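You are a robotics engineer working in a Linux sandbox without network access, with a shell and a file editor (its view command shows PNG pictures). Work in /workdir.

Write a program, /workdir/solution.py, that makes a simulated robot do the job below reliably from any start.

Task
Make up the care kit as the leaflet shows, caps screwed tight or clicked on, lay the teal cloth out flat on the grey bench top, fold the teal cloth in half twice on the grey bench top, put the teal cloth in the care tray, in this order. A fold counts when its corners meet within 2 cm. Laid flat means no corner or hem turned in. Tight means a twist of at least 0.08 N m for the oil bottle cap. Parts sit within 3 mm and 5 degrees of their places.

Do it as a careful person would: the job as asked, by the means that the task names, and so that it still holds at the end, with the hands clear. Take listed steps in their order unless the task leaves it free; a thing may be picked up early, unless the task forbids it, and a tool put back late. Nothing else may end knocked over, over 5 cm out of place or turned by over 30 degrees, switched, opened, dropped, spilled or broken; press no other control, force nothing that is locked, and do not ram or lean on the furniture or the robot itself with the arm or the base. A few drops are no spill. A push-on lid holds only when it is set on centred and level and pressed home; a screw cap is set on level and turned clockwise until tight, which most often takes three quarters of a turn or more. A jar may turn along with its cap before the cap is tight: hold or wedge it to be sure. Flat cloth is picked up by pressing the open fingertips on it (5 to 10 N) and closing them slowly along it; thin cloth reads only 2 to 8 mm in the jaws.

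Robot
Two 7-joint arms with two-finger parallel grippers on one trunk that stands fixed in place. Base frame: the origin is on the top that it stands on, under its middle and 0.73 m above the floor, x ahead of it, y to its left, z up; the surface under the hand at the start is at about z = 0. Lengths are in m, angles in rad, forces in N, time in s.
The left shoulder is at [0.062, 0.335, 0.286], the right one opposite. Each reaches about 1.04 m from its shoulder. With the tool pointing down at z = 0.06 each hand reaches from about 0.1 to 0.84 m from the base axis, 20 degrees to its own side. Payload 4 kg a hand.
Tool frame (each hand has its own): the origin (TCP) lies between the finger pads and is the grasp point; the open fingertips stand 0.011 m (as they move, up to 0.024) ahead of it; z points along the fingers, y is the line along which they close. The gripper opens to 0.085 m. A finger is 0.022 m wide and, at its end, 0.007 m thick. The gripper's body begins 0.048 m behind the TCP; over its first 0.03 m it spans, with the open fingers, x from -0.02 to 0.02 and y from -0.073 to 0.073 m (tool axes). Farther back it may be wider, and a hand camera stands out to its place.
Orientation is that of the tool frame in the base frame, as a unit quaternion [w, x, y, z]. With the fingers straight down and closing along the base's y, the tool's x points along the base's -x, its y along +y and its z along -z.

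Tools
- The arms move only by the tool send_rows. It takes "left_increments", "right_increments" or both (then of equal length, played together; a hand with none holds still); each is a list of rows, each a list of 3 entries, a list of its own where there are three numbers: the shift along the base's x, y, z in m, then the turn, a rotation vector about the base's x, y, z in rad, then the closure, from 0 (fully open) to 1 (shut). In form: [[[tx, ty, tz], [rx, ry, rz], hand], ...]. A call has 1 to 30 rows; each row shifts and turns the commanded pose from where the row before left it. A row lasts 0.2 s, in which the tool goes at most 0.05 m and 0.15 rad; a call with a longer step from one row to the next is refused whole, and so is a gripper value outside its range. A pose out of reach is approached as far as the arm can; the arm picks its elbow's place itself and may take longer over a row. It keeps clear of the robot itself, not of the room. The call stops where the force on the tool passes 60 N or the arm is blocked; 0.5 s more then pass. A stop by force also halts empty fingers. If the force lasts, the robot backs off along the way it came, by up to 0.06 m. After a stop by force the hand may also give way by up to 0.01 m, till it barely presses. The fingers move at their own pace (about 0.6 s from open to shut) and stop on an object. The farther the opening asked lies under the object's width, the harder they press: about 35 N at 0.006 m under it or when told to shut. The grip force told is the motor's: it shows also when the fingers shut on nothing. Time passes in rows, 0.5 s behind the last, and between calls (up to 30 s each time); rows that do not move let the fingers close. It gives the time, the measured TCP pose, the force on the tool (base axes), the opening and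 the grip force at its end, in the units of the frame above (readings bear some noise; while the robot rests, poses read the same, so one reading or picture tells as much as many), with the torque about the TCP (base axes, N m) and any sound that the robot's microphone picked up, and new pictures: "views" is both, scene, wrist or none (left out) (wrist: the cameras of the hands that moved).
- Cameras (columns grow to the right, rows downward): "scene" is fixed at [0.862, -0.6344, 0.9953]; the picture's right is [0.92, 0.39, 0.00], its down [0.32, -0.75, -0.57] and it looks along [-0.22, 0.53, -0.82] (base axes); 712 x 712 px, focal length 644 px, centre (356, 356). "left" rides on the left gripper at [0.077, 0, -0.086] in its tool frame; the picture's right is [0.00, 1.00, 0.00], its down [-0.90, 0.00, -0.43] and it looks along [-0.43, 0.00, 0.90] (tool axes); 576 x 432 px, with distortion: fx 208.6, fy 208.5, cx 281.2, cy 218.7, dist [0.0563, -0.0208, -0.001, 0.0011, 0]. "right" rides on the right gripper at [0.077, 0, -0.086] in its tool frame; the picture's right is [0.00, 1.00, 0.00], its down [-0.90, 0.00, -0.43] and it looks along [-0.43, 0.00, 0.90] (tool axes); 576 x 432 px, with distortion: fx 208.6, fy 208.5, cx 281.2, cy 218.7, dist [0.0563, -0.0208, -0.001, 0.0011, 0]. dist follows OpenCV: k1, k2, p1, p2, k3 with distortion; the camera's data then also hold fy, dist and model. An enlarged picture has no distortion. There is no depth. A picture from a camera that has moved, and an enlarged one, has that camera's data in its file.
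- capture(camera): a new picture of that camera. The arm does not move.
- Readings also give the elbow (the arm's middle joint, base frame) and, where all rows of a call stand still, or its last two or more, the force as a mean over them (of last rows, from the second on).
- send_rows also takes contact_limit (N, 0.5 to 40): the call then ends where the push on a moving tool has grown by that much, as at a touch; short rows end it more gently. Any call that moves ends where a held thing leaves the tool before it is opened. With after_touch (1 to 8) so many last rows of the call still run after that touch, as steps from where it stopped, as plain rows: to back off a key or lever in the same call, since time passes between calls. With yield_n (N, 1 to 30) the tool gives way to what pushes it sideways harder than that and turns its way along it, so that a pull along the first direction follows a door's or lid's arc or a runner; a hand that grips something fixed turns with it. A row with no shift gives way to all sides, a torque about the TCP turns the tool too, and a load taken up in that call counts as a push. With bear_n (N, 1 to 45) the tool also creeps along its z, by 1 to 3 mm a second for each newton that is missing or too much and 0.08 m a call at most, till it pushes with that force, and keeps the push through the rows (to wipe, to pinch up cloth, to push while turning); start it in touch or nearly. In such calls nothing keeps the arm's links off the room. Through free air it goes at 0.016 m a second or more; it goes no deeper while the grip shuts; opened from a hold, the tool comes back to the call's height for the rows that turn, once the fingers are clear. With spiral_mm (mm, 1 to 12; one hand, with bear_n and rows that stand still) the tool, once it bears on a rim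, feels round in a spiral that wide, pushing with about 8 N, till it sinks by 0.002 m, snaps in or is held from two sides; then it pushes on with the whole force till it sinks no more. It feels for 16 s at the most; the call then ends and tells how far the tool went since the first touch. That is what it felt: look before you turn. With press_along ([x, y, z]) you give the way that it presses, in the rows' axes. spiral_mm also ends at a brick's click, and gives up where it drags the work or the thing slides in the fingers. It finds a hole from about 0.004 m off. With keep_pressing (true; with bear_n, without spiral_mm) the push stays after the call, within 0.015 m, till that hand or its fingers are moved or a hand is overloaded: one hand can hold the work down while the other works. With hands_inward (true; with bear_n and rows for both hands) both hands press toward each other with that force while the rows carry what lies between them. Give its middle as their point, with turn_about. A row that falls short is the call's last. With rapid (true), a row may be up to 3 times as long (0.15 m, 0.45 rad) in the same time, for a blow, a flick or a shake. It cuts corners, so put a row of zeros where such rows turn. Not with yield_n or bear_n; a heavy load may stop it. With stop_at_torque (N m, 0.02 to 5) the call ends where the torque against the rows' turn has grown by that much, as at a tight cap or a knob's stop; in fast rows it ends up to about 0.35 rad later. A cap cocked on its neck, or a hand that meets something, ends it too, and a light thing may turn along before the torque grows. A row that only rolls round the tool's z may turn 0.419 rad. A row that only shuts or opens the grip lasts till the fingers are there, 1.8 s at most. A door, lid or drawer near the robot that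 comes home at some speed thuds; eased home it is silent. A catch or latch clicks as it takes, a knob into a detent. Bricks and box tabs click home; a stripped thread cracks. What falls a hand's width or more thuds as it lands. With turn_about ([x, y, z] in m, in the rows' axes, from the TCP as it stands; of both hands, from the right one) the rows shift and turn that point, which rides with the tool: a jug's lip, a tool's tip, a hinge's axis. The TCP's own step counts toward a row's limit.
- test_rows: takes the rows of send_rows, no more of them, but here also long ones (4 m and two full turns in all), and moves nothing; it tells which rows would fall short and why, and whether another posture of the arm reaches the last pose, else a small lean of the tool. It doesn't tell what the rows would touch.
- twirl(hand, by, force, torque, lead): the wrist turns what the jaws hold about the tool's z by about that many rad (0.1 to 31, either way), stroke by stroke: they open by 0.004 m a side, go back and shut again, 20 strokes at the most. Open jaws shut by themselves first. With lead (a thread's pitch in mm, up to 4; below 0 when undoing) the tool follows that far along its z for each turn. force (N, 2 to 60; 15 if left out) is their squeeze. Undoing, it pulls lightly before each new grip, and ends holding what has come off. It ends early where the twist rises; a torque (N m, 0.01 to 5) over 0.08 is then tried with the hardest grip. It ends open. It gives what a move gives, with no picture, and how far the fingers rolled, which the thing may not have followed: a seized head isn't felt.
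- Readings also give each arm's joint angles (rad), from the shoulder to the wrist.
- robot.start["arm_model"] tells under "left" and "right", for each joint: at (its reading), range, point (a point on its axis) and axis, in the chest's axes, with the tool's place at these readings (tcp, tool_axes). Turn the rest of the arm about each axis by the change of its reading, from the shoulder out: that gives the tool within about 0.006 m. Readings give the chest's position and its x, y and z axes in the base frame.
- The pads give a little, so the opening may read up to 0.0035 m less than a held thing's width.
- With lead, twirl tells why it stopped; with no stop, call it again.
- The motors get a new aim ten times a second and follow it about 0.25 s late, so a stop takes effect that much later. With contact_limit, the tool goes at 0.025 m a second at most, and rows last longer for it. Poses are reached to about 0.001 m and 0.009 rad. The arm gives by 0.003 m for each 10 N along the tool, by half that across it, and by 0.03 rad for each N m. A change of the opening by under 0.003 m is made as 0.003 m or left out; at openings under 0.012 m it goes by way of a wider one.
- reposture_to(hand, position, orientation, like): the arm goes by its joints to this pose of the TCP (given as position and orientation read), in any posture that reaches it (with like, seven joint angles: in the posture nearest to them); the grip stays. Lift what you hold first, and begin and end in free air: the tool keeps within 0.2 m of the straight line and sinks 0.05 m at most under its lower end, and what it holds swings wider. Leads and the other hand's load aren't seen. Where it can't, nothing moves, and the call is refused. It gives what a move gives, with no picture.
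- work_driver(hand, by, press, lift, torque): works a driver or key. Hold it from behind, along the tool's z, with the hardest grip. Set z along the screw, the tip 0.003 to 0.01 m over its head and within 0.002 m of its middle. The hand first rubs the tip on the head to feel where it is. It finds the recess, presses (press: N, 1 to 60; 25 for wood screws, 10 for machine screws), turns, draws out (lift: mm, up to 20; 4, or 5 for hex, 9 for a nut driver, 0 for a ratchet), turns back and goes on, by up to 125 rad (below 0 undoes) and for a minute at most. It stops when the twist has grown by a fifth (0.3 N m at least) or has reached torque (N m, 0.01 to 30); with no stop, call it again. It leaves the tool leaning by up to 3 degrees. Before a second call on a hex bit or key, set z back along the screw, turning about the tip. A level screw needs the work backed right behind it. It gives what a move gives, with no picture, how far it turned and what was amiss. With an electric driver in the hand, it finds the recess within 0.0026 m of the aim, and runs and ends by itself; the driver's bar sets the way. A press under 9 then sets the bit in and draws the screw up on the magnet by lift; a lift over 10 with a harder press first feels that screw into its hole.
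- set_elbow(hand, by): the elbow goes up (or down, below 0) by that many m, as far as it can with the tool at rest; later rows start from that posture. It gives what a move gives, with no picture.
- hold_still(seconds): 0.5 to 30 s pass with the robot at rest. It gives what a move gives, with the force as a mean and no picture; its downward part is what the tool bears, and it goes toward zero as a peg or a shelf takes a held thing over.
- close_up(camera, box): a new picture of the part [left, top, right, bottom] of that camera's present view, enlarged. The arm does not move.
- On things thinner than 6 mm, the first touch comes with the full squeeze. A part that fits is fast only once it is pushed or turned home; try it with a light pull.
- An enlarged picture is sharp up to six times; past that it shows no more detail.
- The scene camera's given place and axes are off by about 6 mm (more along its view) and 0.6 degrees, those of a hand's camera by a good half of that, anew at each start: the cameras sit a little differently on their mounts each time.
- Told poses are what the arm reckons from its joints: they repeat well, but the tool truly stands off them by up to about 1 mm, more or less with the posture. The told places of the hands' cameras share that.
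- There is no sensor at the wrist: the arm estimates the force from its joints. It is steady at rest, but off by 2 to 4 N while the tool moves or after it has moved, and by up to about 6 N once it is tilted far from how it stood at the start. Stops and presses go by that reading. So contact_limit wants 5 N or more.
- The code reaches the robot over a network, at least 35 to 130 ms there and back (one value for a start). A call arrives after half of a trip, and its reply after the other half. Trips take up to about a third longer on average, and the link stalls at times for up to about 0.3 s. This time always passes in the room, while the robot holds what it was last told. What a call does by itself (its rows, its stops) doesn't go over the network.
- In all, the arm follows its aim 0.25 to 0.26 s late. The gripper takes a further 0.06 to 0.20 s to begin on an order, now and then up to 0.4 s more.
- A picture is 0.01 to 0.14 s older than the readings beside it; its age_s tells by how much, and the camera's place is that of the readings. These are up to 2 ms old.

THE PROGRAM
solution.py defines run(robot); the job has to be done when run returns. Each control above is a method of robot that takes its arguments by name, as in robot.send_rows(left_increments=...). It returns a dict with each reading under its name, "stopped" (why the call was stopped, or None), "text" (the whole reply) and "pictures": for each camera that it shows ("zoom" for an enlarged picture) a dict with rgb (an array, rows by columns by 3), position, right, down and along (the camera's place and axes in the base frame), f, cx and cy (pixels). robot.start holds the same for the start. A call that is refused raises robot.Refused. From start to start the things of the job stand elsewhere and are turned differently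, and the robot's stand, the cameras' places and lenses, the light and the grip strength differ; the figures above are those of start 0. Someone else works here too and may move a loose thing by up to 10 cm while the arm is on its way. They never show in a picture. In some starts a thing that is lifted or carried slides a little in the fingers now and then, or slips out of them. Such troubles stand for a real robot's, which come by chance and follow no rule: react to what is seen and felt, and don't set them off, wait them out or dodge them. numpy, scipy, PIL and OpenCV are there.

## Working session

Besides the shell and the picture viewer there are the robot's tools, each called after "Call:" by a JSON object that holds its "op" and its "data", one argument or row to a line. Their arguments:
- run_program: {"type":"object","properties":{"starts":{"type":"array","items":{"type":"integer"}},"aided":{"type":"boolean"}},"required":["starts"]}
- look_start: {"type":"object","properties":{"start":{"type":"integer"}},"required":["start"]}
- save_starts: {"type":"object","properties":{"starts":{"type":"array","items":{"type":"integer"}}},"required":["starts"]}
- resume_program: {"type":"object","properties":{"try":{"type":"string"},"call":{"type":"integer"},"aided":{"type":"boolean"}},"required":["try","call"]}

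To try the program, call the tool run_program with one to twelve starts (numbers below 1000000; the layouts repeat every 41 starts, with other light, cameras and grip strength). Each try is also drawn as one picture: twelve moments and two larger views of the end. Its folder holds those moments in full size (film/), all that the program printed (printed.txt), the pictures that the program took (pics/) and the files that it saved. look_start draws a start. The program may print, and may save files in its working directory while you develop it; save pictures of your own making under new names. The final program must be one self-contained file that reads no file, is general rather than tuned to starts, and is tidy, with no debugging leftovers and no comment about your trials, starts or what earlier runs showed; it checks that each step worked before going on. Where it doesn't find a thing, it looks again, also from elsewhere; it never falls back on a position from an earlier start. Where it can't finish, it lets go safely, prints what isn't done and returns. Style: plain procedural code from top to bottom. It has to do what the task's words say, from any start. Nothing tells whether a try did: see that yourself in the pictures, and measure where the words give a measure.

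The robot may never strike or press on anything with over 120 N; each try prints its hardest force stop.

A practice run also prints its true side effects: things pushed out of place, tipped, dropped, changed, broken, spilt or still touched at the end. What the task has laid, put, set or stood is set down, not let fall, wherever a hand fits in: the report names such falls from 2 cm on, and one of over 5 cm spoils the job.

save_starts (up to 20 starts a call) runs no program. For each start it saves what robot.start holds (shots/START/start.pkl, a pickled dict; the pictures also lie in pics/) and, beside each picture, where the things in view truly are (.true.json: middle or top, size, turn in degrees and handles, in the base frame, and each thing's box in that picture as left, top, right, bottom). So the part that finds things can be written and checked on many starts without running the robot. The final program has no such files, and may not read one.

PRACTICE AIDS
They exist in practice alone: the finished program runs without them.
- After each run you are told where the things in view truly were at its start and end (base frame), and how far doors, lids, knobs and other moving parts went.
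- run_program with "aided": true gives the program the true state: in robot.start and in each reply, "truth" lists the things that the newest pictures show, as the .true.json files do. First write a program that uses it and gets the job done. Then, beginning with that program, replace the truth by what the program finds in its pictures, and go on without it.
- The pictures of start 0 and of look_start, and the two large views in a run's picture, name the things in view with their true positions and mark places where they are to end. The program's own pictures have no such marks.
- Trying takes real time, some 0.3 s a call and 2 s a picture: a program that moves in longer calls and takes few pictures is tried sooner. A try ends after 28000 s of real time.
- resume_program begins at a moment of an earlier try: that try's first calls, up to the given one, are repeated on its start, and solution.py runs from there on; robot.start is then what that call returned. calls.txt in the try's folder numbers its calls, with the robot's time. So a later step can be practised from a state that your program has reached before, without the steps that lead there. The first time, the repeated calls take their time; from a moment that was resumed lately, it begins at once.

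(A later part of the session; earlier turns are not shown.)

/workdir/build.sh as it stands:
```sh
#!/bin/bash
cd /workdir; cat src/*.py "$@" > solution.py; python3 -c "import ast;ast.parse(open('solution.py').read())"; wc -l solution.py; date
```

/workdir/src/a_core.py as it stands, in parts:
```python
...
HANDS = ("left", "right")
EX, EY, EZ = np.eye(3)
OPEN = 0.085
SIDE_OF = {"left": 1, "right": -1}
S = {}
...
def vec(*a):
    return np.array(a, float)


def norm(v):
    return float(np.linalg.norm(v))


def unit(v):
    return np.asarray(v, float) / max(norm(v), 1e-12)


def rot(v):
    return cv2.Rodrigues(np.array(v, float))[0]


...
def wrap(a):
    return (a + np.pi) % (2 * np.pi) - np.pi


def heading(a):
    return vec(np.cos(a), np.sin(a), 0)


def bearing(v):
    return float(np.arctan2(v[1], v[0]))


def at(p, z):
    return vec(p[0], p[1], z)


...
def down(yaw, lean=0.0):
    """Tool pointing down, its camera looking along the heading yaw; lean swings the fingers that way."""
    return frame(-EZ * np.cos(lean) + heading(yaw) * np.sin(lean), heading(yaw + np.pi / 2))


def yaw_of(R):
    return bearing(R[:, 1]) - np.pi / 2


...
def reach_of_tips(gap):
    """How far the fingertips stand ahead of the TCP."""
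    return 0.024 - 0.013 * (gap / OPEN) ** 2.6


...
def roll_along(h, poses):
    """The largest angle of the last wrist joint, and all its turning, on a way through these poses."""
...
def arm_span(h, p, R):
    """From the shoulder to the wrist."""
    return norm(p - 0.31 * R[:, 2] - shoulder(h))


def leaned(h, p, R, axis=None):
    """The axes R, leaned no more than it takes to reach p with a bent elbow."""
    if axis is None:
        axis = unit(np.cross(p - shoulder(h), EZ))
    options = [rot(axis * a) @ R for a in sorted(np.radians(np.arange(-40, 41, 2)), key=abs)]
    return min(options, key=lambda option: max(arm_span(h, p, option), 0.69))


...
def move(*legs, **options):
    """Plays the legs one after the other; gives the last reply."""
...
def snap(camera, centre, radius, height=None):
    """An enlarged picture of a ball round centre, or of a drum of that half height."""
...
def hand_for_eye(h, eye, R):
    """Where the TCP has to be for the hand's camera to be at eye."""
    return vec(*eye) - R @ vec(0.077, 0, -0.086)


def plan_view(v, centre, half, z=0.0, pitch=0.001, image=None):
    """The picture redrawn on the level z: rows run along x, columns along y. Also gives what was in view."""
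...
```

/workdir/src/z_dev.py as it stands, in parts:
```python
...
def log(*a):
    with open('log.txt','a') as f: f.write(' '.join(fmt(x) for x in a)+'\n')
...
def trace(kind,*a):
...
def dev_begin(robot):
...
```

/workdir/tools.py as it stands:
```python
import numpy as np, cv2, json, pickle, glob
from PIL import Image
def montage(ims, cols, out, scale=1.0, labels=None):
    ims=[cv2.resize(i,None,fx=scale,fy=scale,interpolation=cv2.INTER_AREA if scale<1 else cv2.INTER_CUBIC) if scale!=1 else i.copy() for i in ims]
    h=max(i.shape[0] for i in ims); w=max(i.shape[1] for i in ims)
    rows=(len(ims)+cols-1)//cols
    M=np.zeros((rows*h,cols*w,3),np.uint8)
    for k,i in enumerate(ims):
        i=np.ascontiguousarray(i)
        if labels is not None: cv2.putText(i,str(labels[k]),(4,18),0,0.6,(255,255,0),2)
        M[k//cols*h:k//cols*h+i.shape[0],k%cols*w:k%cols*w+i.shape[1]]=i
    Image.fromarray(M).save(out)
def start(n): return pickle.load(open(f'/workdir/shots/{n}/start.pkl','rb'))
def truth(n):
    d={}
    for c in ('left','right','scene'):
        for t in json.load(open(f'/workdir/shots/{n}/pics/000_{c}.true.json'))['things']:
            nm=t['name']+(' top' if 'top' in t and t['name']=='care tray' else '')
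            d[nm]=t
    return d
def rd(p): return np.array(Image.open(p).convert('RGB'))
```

View /workdir/tmp/m.png

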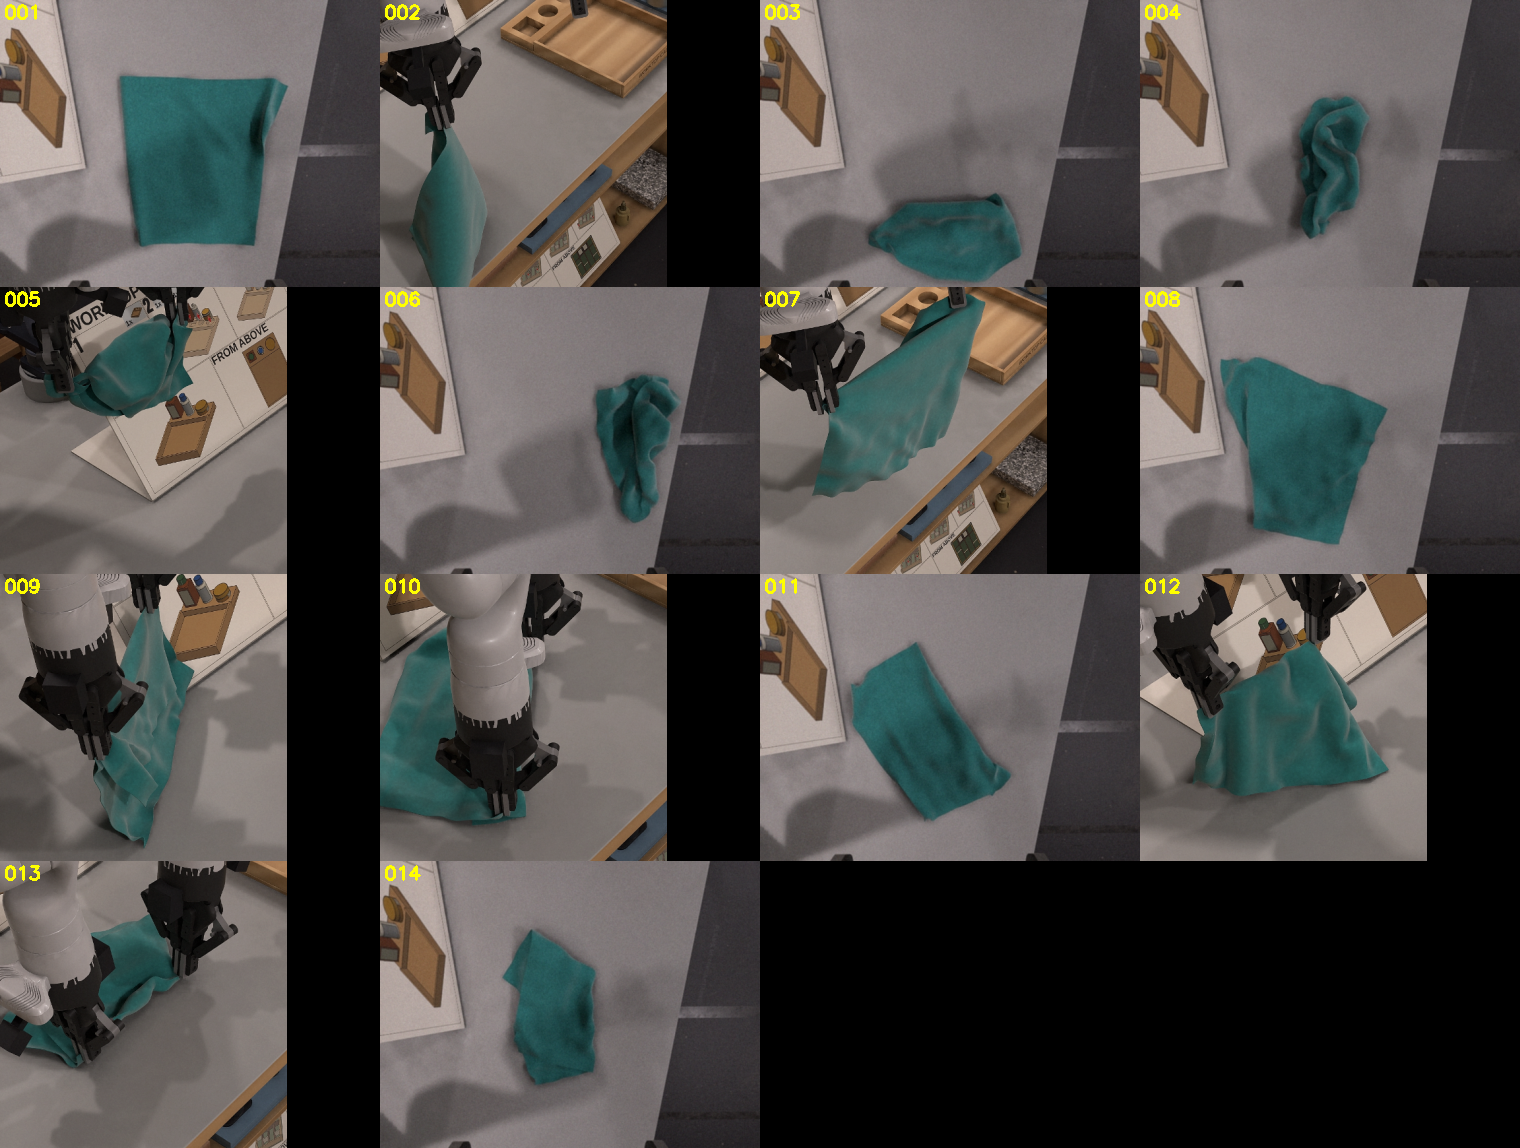

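```bash
cd /workdir; cat runs/010_start9/calls.txt | sed -n 50,80p | tr '\n' ';'; cat > src/c_cloth.py <<'E'


# ---------------------------------------------------------------- seeing the cloth

CLOTH = 0.293
WORK = vec(0.545, -0.11, 0)


def balanced(v):
    """The picture with its colours scaled so that the bench top is white."""
    colours = cv2.GaussianBlur(v["rgb"], (0, 0), 0.8).astype(np.float32) + 2
    flat, seen = plan_view(v, WORK, 0.3, pitch=0.005, image=colours)
    samples = flat[seen]
    samples = samples[samples[:, 1] > np.percentile(samples[:, 1], 30)]
    redness = samples[:, 0] / samples[:, 1]
    return colours / np.median(samples[redness > np.percentile(redness, 40)], 0)


def teal(v):
    r, g, b = np.moveaxis(balanced(v), -1, 0)
    return ((g - r) / (g + r) > 0.12) & (abs(g - b) / (g + b) < 0.13) & (g > 0.1)


def outline(v, z=0.003):
    """The cloth's outline, counterclockwise with a point every millimetre."""
    mask, _ = plan_view(v, WORK, 0.45, z, image=teal(v).astype(np.uint8) * 255)
    mask = cv2.morphologyEx((mask > 127).astype(np.uint8), cv2.MORPH_CLOSE, np.ones((5, 5), np.uint8))
    contours, _ = cv2.findContours(mask, cv2.RETR_EXTERNAL, cv2.CHAIN_APPROX_NONE)
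    if not contours:
        return None
    P = (max(contours, key=cv2.contourArea)[:, 0, ::-1] + 0.5) * 0.001 - 0.45 + WORK[:2]
    P = ndimage.gaussian_filter1d(P if spread(P) > 0 else P[::-1], 1.2, axis=0, mode="wrap")
    way = np.r_[0, np.cumsum(np.linalg.norm(np.roll(P, -1, 0) - P, axis=1))]
    steps = np.arange(0, way[-1], 0.001)
    S["dbg"] = v
    return np.column_stack([np.interp(steps, way[:-1], P[:, 0]), np.interp(steps, way[:-1], P[:, 1]), 0 * steps])


def spread(P):
    """The share of the open cloth's area that an outline encloses."""
    return float(np.sum(P[:, 0] * np.roll(P[:, 1], -1) - P[:, 1] * np.roll(P[:, 0], -1))) / 2 / CLOTH ** 2


def look_at_cloth(centre=WORK):
    R = down(-np.pi / 2)
    move({"right": (hand_for_eye("right", at(centre + vec(-0.02, 0.06, 0), 0.45), R), R, OPEN),
          "left": (vec(0.5, 0.3, 0.34), down(-np.pi), OPEN)})
    return outline(snap("right", centre, 0.28, 0.0))


def turning(P, reach):
    before, after = P - np.roll(P, reach, 0), np.roll(P, -reach, 0) - P
    return np.arctan2(np.cross(before, after)[:, 2], (before * after).sum(1))


def vertices(P):
    turn = turning(P, 10) + turning(P, 22)
    return np.flatnonzero((turn == ndimage.maximum_filter1d(turn, 31, mode="wrap")) & (turn > 1.1))


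def inward(P, i):
    return unit(unit(P[i - 40] - P[i]) + unit(P[(i + 40) % len(P)] - P[i]))


def corners_of(P):
    """The corners of a nearly square or oblong outline, counterclockwise."""
    u = heading(np.radians(cv2.minAreaRect((P[:, :2] * 1000).astype(np.float32))[2]))
    w = np.cross(EZ, u)
    return np.array([P[np.argmax(P @ d)] for d in (u + w, w - u, -u - w, u - w)])


def sides_of(K):
    return np.linalg.norm(np.roll(K, -1, 0) - K, axis=1)


def dent(P, K):
    """How far the outline strays from the straight sides between its corners."""
    along = (np.roll(K, -1, 0) - K) / sides_of(K)[:, None]
    return float(abs(np.cross(along[:, None], P - K[:, None])[..., 2].min(0)).max())


def lies_flat(P):
    K = corners_of(P)
    diagonals = np.linalg.norm(K[:2] - K[2:], axis=1)
    trace("FLAT", spread(P), sides_of(K), diagonals, dent(P, K))
    return sides_of(K).min() > CLOTH - 0.013 and diagonals.min() > CLOTH * 2 ** 0.5 - 0.016 and dent(P, K) < 0.009


def hems(P, trailing):
    """Pairs of the outline's vertices, the likeliest ends of a hem first."""
    found, n = [], len(P)
    for i in vertices(P):
        for j in vertices(P):
            run, length = P[(i + np.arange((j - i) % n + 1)) % n], norm(P[j] - P[i])
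            if length < 0.19 or len(run) > 420:
                continue
            u = unit(P[j] - P[i])
            w = np.cross(EZ, u)
            bulge = (run - P[i]) @ w
            angles = [np.arctan2(d @ w, d @ t) for d, t in ((P[i - 35] - P[i], u), (P[(j + 35) % n] - P[j], -u))]
            skew = [min(abs(a - np.pi / 2), 0.8) for a in angles]
            score = min(length, CLOTH) - 4 * max(0, length - CLOTH - 0.01) + 2 * bulge.min() - bulge.max()
            score -= 0.07 * min(skew) + 0.04 * max(skew)
            if trailing is not None:
                behind = (P @ trailing).max() - P[[i, j]] @ trailing
                score -= 0.4 * behind.min() + 0.1 * behind.max()
            found.append((score, i, j))
    return sorted(found, reverse=True)


# ---------------------------------------------------------------- handling the cloth

BITE = 0.046


def tips(h):
    return S[h]["p"] + reach_of_tips(S[h]["gap"]) * S[h]["R"][:, 2]


def holds(h):
    return 0.0007 < S[h]["gap"] < 0.03


def done(reply):
    return not reply["stopped"] and not reply["short"]


def tips_at(h, p, yaw, gap=0.0, splay=None):
    """The pose with the fingertips' lowest edge at p. Near the bench both fingers stay level."""
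    R = down(yaw) if splay is None else rot(splay) @ down(yaw)
    R = leaned(h, p, R, R[:, 1] if p[2] < 0.06 else None)
    return p + EZ * 0.011 * abs(R[2, 0]) - reach_of_tips(gap) * R[:, 2], R


def pinch(grips, gap=BITE, level=0.002, force=7):
    """Presses the open fingers on the cloth and shuts them. grips: for each hand a point, a yaw and a splay."""
    poses = {h: tips_at(h, at(p, level + 0.001), yaw, gap, splay) for h, (p, yaw, splay) in grips.items()}
    if not done(move({h: (p + 0.11 * EZ, R, gap) for h, (p, R) in poses.items()}, poses)):
        return False
    move({**{h: () for h in grips}, "rows": 3}, {**{h: (None, None, 0.0) for h in grips}, "rows": 5, "ease": True},
         {"rows": 1}, bear_n=force)
    trace("GAPS", [S[h]["gap"] for h in grips])
    return all(map(holds, grips))


def unpinch(outward, gap=BITE):
    """Spreads the pinched pleats on the bench again, the outer fingers smoothing them outward, and lifts off."""
    move({**{h: () for h in outward}, "rows": 2},
         {**{h: (S[h]["p"] + d * (gap / 2 + 0.003), None, gap) for h, d in outward.items()}, "rows": 4, "ease": True},
         bear_n=5)
    move({h: (S[h]["p"] + 0.11 * EZ,) for h in outward})


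def trail_out(h):
    """Lets the cloth hang from one hand and draws it out along the middle of the free bench."""
    other = HANDS[h == "left"]
    side, yaw = SIDE_OF[h], yaw_of(S[h]["R"])
    move({other: (at(S[other]["p"], max(S[other]["p"][2], 0.2)), None, OPEN)},
         {other: (vec(0.5, WORK[1] - 0.38 * side, 0.3), down(yaw_of(S[other]["R"])))})
    move({h: (at(S[h]["p"], max(S[h]["p"][2], 0.2)),)},
         {h: tips_at(h, WORK + vec(-0.02, -0.12 * side, 0.33), yaw), "speed": 0.18},
         {h: tips_at(h, WORK + vec(-0.02, 0.17 * side, 0.02), yaw), "speed": 0.18})
    move({h: (None, None, BITE), "rows": 3}, {h: (S[h]["p"] + 0.12 * EZ,)})


def put_down():
    """Ends a lift that went wrong with the cloth on the bench and both hands empty."""
    held = [h for h in HANDS if holds(h)]
    if len(held) == 1 and tips(held[0])[2] > 0.03:
        return trail_out(held[0])
    if held:
        move({h: (at(S[h]["p"], min(0.04, S[h]["p"][2])),) for h in held})
    move({"left": (None, None, BITE), "right": (None, None, BITE), "rows": 3},
         {h: (at(S[h]["p"], max(0.15, S[h]["p"][2])),) for h in HANDS})


def abreast(middle, span, yaws, line=np.pi / 2, splay=0.0, speed=0.18):
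    """A leg that ends with the hands span apart along a line, the left one ahead; yaws count from that line."""
    leg = {"speed": speed}
    for h, side in SIDE_OF.items():
        out = side * heading(line)
        leg[h] = tips_at(h, middle + out * span / 2, yaws[h] + line, 0.0, np.cross(EZ, out) * splay)
    return leg


def pull_taut(limit):
    """Draws the hands apart till the cloth is taut; gives the span that leaves it just so."""
    for _ in range(3):
        span = norm(tips("left") - tips("right"))
        if span > limit - 0.004:
            return limit
        move({h: (S[h]["p"] + side * EY * (limit - span) / 2,) for h, side in SIDE_OF.items()}, contact_limit=5)
        if S["right"]["force"][1] - S["left"]["force"][1] > 4.5 or not all(map(holds, HANDS)):
            break
    return norm(tips("left") - tips("right")) - 0.012


def easy_yaw(h, p, closing, turn, avoid):
    """Of the two yaws that close the fingers along a line, the one that suits the wrist and the camera."""
    def cost(yaw):
        later = WORK + vec(0, 0.13 * SIDE_OF[h], 0.3)
        most, turns = roll_along(h, [(at(p, 0.03), down(yaw)), (later, down(yaw + turn))])
        return 10 * max(0, most - 2.6) + 10 * (turns[1] > 3) + 0.05 * turns[0] + max(0, -heading(yaw) @ avoid)
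    return min((bearing(closing) + np.pi / 2, bearing(closing) - np.pi / 2), key=cost)


def lift_and_lay(ends, outward, outer, limit):
    """Lifts the cloth at two points, pulls it taut and lays it down with the held edge leading."""
    if (ends[0] - ends[1]) @ vec(-0.25, 1, 0) < 0:
        ends, outward = ends[::-1], outward[::-1]
    line, span, middle = bearing(ends[0] - ends[1]), norm(ends[0] - ends[1]), (ends[0] + ends[1]) / 2
    turn = wrap(np.pi / 2 - line)
    way = EX * np.sign(outer @ heading(-turn)) if outer is not None else EX
    yaws = {h: easy_yaw(h, p, d, turn, (middle - p) / span * 6) - line for h, p, d in zip(HANDS, ends, outward)}
    if not pinch({h: (p, yaws[h] + line, None) for h, p in zip(HANDS, ends)}):
        return None
    span -= 0.01
    rise = [abreast(at(middle + t * (WORK - middle), 0.04 + 0.27 * t), span, yaws, line + t * turn, speed=0.24)
            for t in (0, 0.33, 0.67, 1)]
    if not done(move(*rise)):
        return None
    span = pull_taut(limit)
    trace("SPAN", span, way[0], S["left"]["force"], S["right"]["force"])
    first = WORK - 0.168 * way
    if not all(map(holds, HANDS)) or not done(move(abreast(at(first, 0.29), span, yaws, speed=0.12), {"rows": 4})):
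        return None
    snap("scene", at(first, 0.15), 0.22)
    path = ((0.07, 0.232, 0.24), (0.245, 0.055, 0.18), (0.285, 0.018, 0.14), (0.295, 0.004, 0.05))
    if not done(move(*[abreast(first + s * way + z * EZ, span, yaws, speed=speed) for s, z, speed in path])):
        return None
    unpinch({h: rot(EZ * turn) @ d for h, d in zip(HANDS, outward)})
    return way


def in_reach(h, p):
    return arm_span(h, p, down(0)) < 0.83 and (p[0] > 0.39 or p[1] < -0.2)


def open_cloth(P):
    """Lifts and lays the cloth by its likeliest hem till it lies flat; gives its outline then."""
    way, areas = None, [0.0, 0.0]
    for attempt in range(S.get("tries", 16)):
        if lies_flat(P):
            return P
        area = spread(P)
        stuck = area < 0.7 and area < max(areas[-2:]) + 0.02 and min(areas[-2:]) > 0
        choices = []
        if area > 0.42:
            for score, i, j in hems(P, None if way is None else -way)[:3]:
                if score > 0.12:
                    ends = [P[k] + 0.036 * inward(P, k) for k in (i, j)]
                    limit = CLOTH - 0.062 if area > 0.8 and norm(P[i] - P[j]) > CLOTH - 0.015 else 0.38
                    choices.append((ends, [-inward(P, k) for k in (i, j)], np.cross(P[j] - P[i], EZ), limit))
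        few = np.arange(0, len(P), 4)
        far = np.linalg.norm(P[few, None] - P[few], axis=2)
        i, j = few[list(np.unravel_index(np.argmax(far), far.shape))]
        if far.max() > 0.2:
            choices.append(([P[k] + 0.026 * inward(P, k) for k in (i, j)], [-inward(P, k) for k in (i, j)], None, 0.38))
        choices = [c for c in choices if all(in_reach(h, p) for h, p in zip(HANDS, sorted(c[0], key=lambda p: -p @ vec(-0.25, 1, 0))))]
        if choices and not stuck:
            show(P, choices[0][0], "hem" if choices[0][2] is not None else "ends")
            way = lift_and_lay(*choices[0])
            areas.append(area)
        else:
            k = max(vertices(P), key=lambda k: norm(P[k] - P.mean(0)) + 0.03 * np.sin(7.0 * attempt + k))
            p = P[k] + 0.03 * inward(P, k)
            h = "right" if in_reach("right", p) else "left"
            show(P, [p], "one")
            way, areas = None, [0.0, 0.0]
            if pinch({h: (p, easy_yaw(h, p, inward(P, k), 0, 0 * EX), None)}):
                trail_out(h)
        if way is None:
            put_down()
        P = look_at_cloth()
    return P if lies_flat(P) else None
E
cat >> src/z_dev.py <<'E'
def show(P,marks=(),text=''):
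    v=S['dbg']; centre=WORK; half=0.4
    img,_=plan_view(v,centre,half,0.003); img=np.clip(img*(130/max(np.median(img[img>0]),1)),0,255).astype(np.uint8)
    def px(k): q=((vec(*k[:2])-centre[:2]+half)*1000).astype(int); return int(q[1]),int(q[0])
    t=TRUTH.get('teal cloth'); text='%d %s A%.2f'%(S['sid'],text,spread(P))
    if t:
        for i,k in enumerate(t['own_corners']):
            cv2.circle(img,px(k),5,(255,0,0),2); cv2.putText(img,'%d'%i,(px(k)[0]+5,px(k)[1]),0,0.9,(255,255,0),2)
        log('TRUTH',text,t['own_corners'],t['lies_open'],t['top_z']); text+=' o%.2f'%(t['lies_open'])
    for m in marks: cv2.circle(img,px(m),9,(255,255,255),3)
    img=np.ascontiguousarray(img[190:620,180:660]); cv2.putText(img,text,(3,425),0,1.0,(255,255,255),2)
    trace('img','plan',img)
E
cat > exp/c7.py <<'E'
def run(robot):
    dev_begin(robot); S['tries']=9
    if robot.start['clock']>20:
        P=look_at_cloth(); K=corners_of(P); c=K.mean(0); show(P)
        u=unit(K[1]-K[0]) if sides_of(K)[0]>sides_of(K)[1] else unit(K[2]-K[1]); w=np.cross(EZ,u); w*=np.sign(w[0])
        n=0
        for gap,force,splay in ((0.05,7,0),(0.05,7,0.14),(0.05,12,0),(0.035,7,0),(0.05,4,0),(0.07,7,0.14),(0.05,12,0.14)):
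            for s in (1,-1):
                n+=1
                p=c+s*w*0.045+u*0.06*(n%3-1); yaw=easy_yaw('right',p,u,0,0*EX)
                log('TEST',gap,force,splay,s)
                pinch({'right':(p,yaw,np.cross(EZ,s*w)*splay)},gap,0.004,force)
                if n%2: snap('right',tips('right'),0.04)
                unpinch({'right':0*EX},gap)
        show(look_at_cloth())
        return
    move({'left':([0.5,0.35,0.36],),'right':([0.45,-0.05,0.34],)})
    P=open_cloth(look_at_cloth(vec(0.53,0,0)))
    show(look_at_cloth(),[],'end' if P is None else 'FLAT')
E
./build.sh exp/c7.py
```

```text
50 117.6 s close_up;51 117.7 s capture;52 117.8 s capture;53 117.9 s capture;54 119.0 s hold_still;55 119.8 s send_rows;56 120.1 s close_up;57 124.2 s send_rows;58 126.2 s send_rows;59 127.7 s send_rows;60 130.5 s send_rows;61 130.6 s close_up;62 136.4 s send_rows;63 139.3 s send_rows;64 141.6 s send_rows;65 141.7 s close_up;66 146.3 s send_rows;67 148.1 s send_rows;68 153.8 s send_rows;69 153.9 s close_up;70 156.9 s send_rows;71 161.0 s send_rows;72 164.0 s send_rows;73 164.1 s close_up;74 167.1 s send_rows;75 170.1 s send_rows;76 172.8 s send_rows;77 172.9 s close_up;626 solution.py
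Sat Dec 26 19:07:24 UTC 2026
```

```bash
cd /workdir; cat > mock.py <<'E'
import sys,os,pickle,glob,numpy as np,runpy
from scipy.spatial.transform import Rotation as Ro
from tools import *
class Mock:
    class Refused(Exception): pass
    def __init__(s,n,pics):
        s.start=start(n); s.r={k:v for k,v in s.start.items() if k not in('pictures','arm_model')}; s.pics=pics; s.k=0; s.r['text']='chest axes\n'
    def send_rows(s,left_increments=None,right_increments=None,**o):
        for h,rows in (('left',left_increments),('right',right_increments)):
            if not rows: continue
            assert len(rows)<=30
            p=np.array(s.r[h+'_position']); w,x,y,z=s.r[h+'_orientation']; R=Ro.from_quat([x,y,z,w])
            for t,r,g in rows:
                assert np.linalg.norm(t)<=0.0501*(3 if o.get('rapid') else 1) and np.linalg.norm(r)<=0.1501*3,(t,r)
                p=p+t; R=Ro.from_rotvec(r)*R
            x,y,z,w=R.as_quat(); s.r[h+'_position']=p.tolist(); s.r[h+'_orientation']=[w,x,y,z]; s.r[h+'_finger_gap']=max(0.0019,0.085*(1-g))
        s.r['clock']+=1; s.r['stopped']=None
        return dict(s.r)
    def test_rows(s,**o): return {'text':'every row is in reach','stopped':None}
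    def close_up(s,camera,box):
        f=s.pics[s.k%len(s.pics)]; s.k+=camera!='scene'; v=pickle.load(open(f,'rb'))
        pic=dict(rgb=rd(f[:-3]+'png'),position=v['told_p'],right=v['told_R'][:,0],down=v['told_R'][:,1],along=v['told_R'][:,2],f=v['f'],cx=v['cx'],cy=v['cy'])
        return dict(s.r,pictures={'zoom':pic})
if __name__=='__main__':
    pics=[os.path.abspath(f) for f in sys.argv[1:]]
    os.makedirs('tmp/mock',exist_ok=True); os.system('rm -f tmp/mock/*'); os.chdir('tmp/mock')
    runpy.run_path('/workdir/solution.py')['run'](Mock(9,pics))
E
python3 mock.py runs/012_start9/v00{4,3,6,8,1}.pkl && grep -v "^  " tmp/mock/log.txt | cut -c1-200 | head -30
```

```text
FLAT 0.2545 [0.2459, 0.0318, 0.2397, 0.0749] [0.2353, 0.2588] 0.044
GAPS (0.0019 0.0019)
SPAN 0.38 1.0 [0.0, 0.0, 0.0] [0.0, 0.0, 0.0]
FLAT 0.5273 [0.2651, 0.0297, 0.3198, 0.1494] [0.2795, 0.3191] 0.0741
GAPS (0.0019 0.0019)
SPAN 0.38 -1.0 [0.0, 0.0, 0.0] [0.0, 0.0, 0.0]
FLAT 0.2722 [0.1116, 0.2465, 0.0304, 0.241] [0.2493, 0.252] 0.0252
GAPS (0.0019)
FLAT 0.7294 [0.2901, 0.1802, 0.2708, 0.2726] [0.3803, 0.3333] 0.0184
GAPS (0.0019 0.0019)
SPAN 0.38 1.0 [0.0, 0.0, 0.0] [0.0, 0.0, 0.0]
FLAT 0.8502 [0.299, 0.2392, 0.285, 0.2645] [0.3881, 0.3825] 0.0186
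GAPS (0.0019 0.0019)
SPAN 0.231 -1.0 [0.0, 0.0, 0.0] [0.0, 0.0, 0.0]
FLAT 0.2545 [0.2459, 0.0318, 0.2397, 0.0749] [0.2353, 0.2588] 0.044
GAPS (0.0019)
FLAT 0.5273 [0.2651, 0.0297, 0.3198, 0.1494] [0.2795, 0.3191] 0.0741
GAPS (0.0019 0.0019)
SPAN 0.38 -1.0 [0.0, 0.0, 0.0] [0.0, 0.0, 0.0]
FLAT 0.2722 [0.1116, 0.2465, 0.0304, 0.241] [0.2493, 0.252] 0.0252
GAPS (0.0019 0.0019)
SPAN 0.38 1.0 [0.0, 0.0, 0.0] [0.0, 0.0, 0.0]
FLAT 0.7294 [0.2901, 0.1802, 0.2708, 0.2726] [0.3803, 0.3333] 0.0184
GAPS (0.0019 0.0019)
SPAN 0.38 -1.0 [0.0, 0.0, 0.0] [0.0, 0.0, 0.0]
FLAT 0.8502 [0.299, 0.2392, 0.285, 0.2645] [0.3881, 0.3825] 0.0186
```

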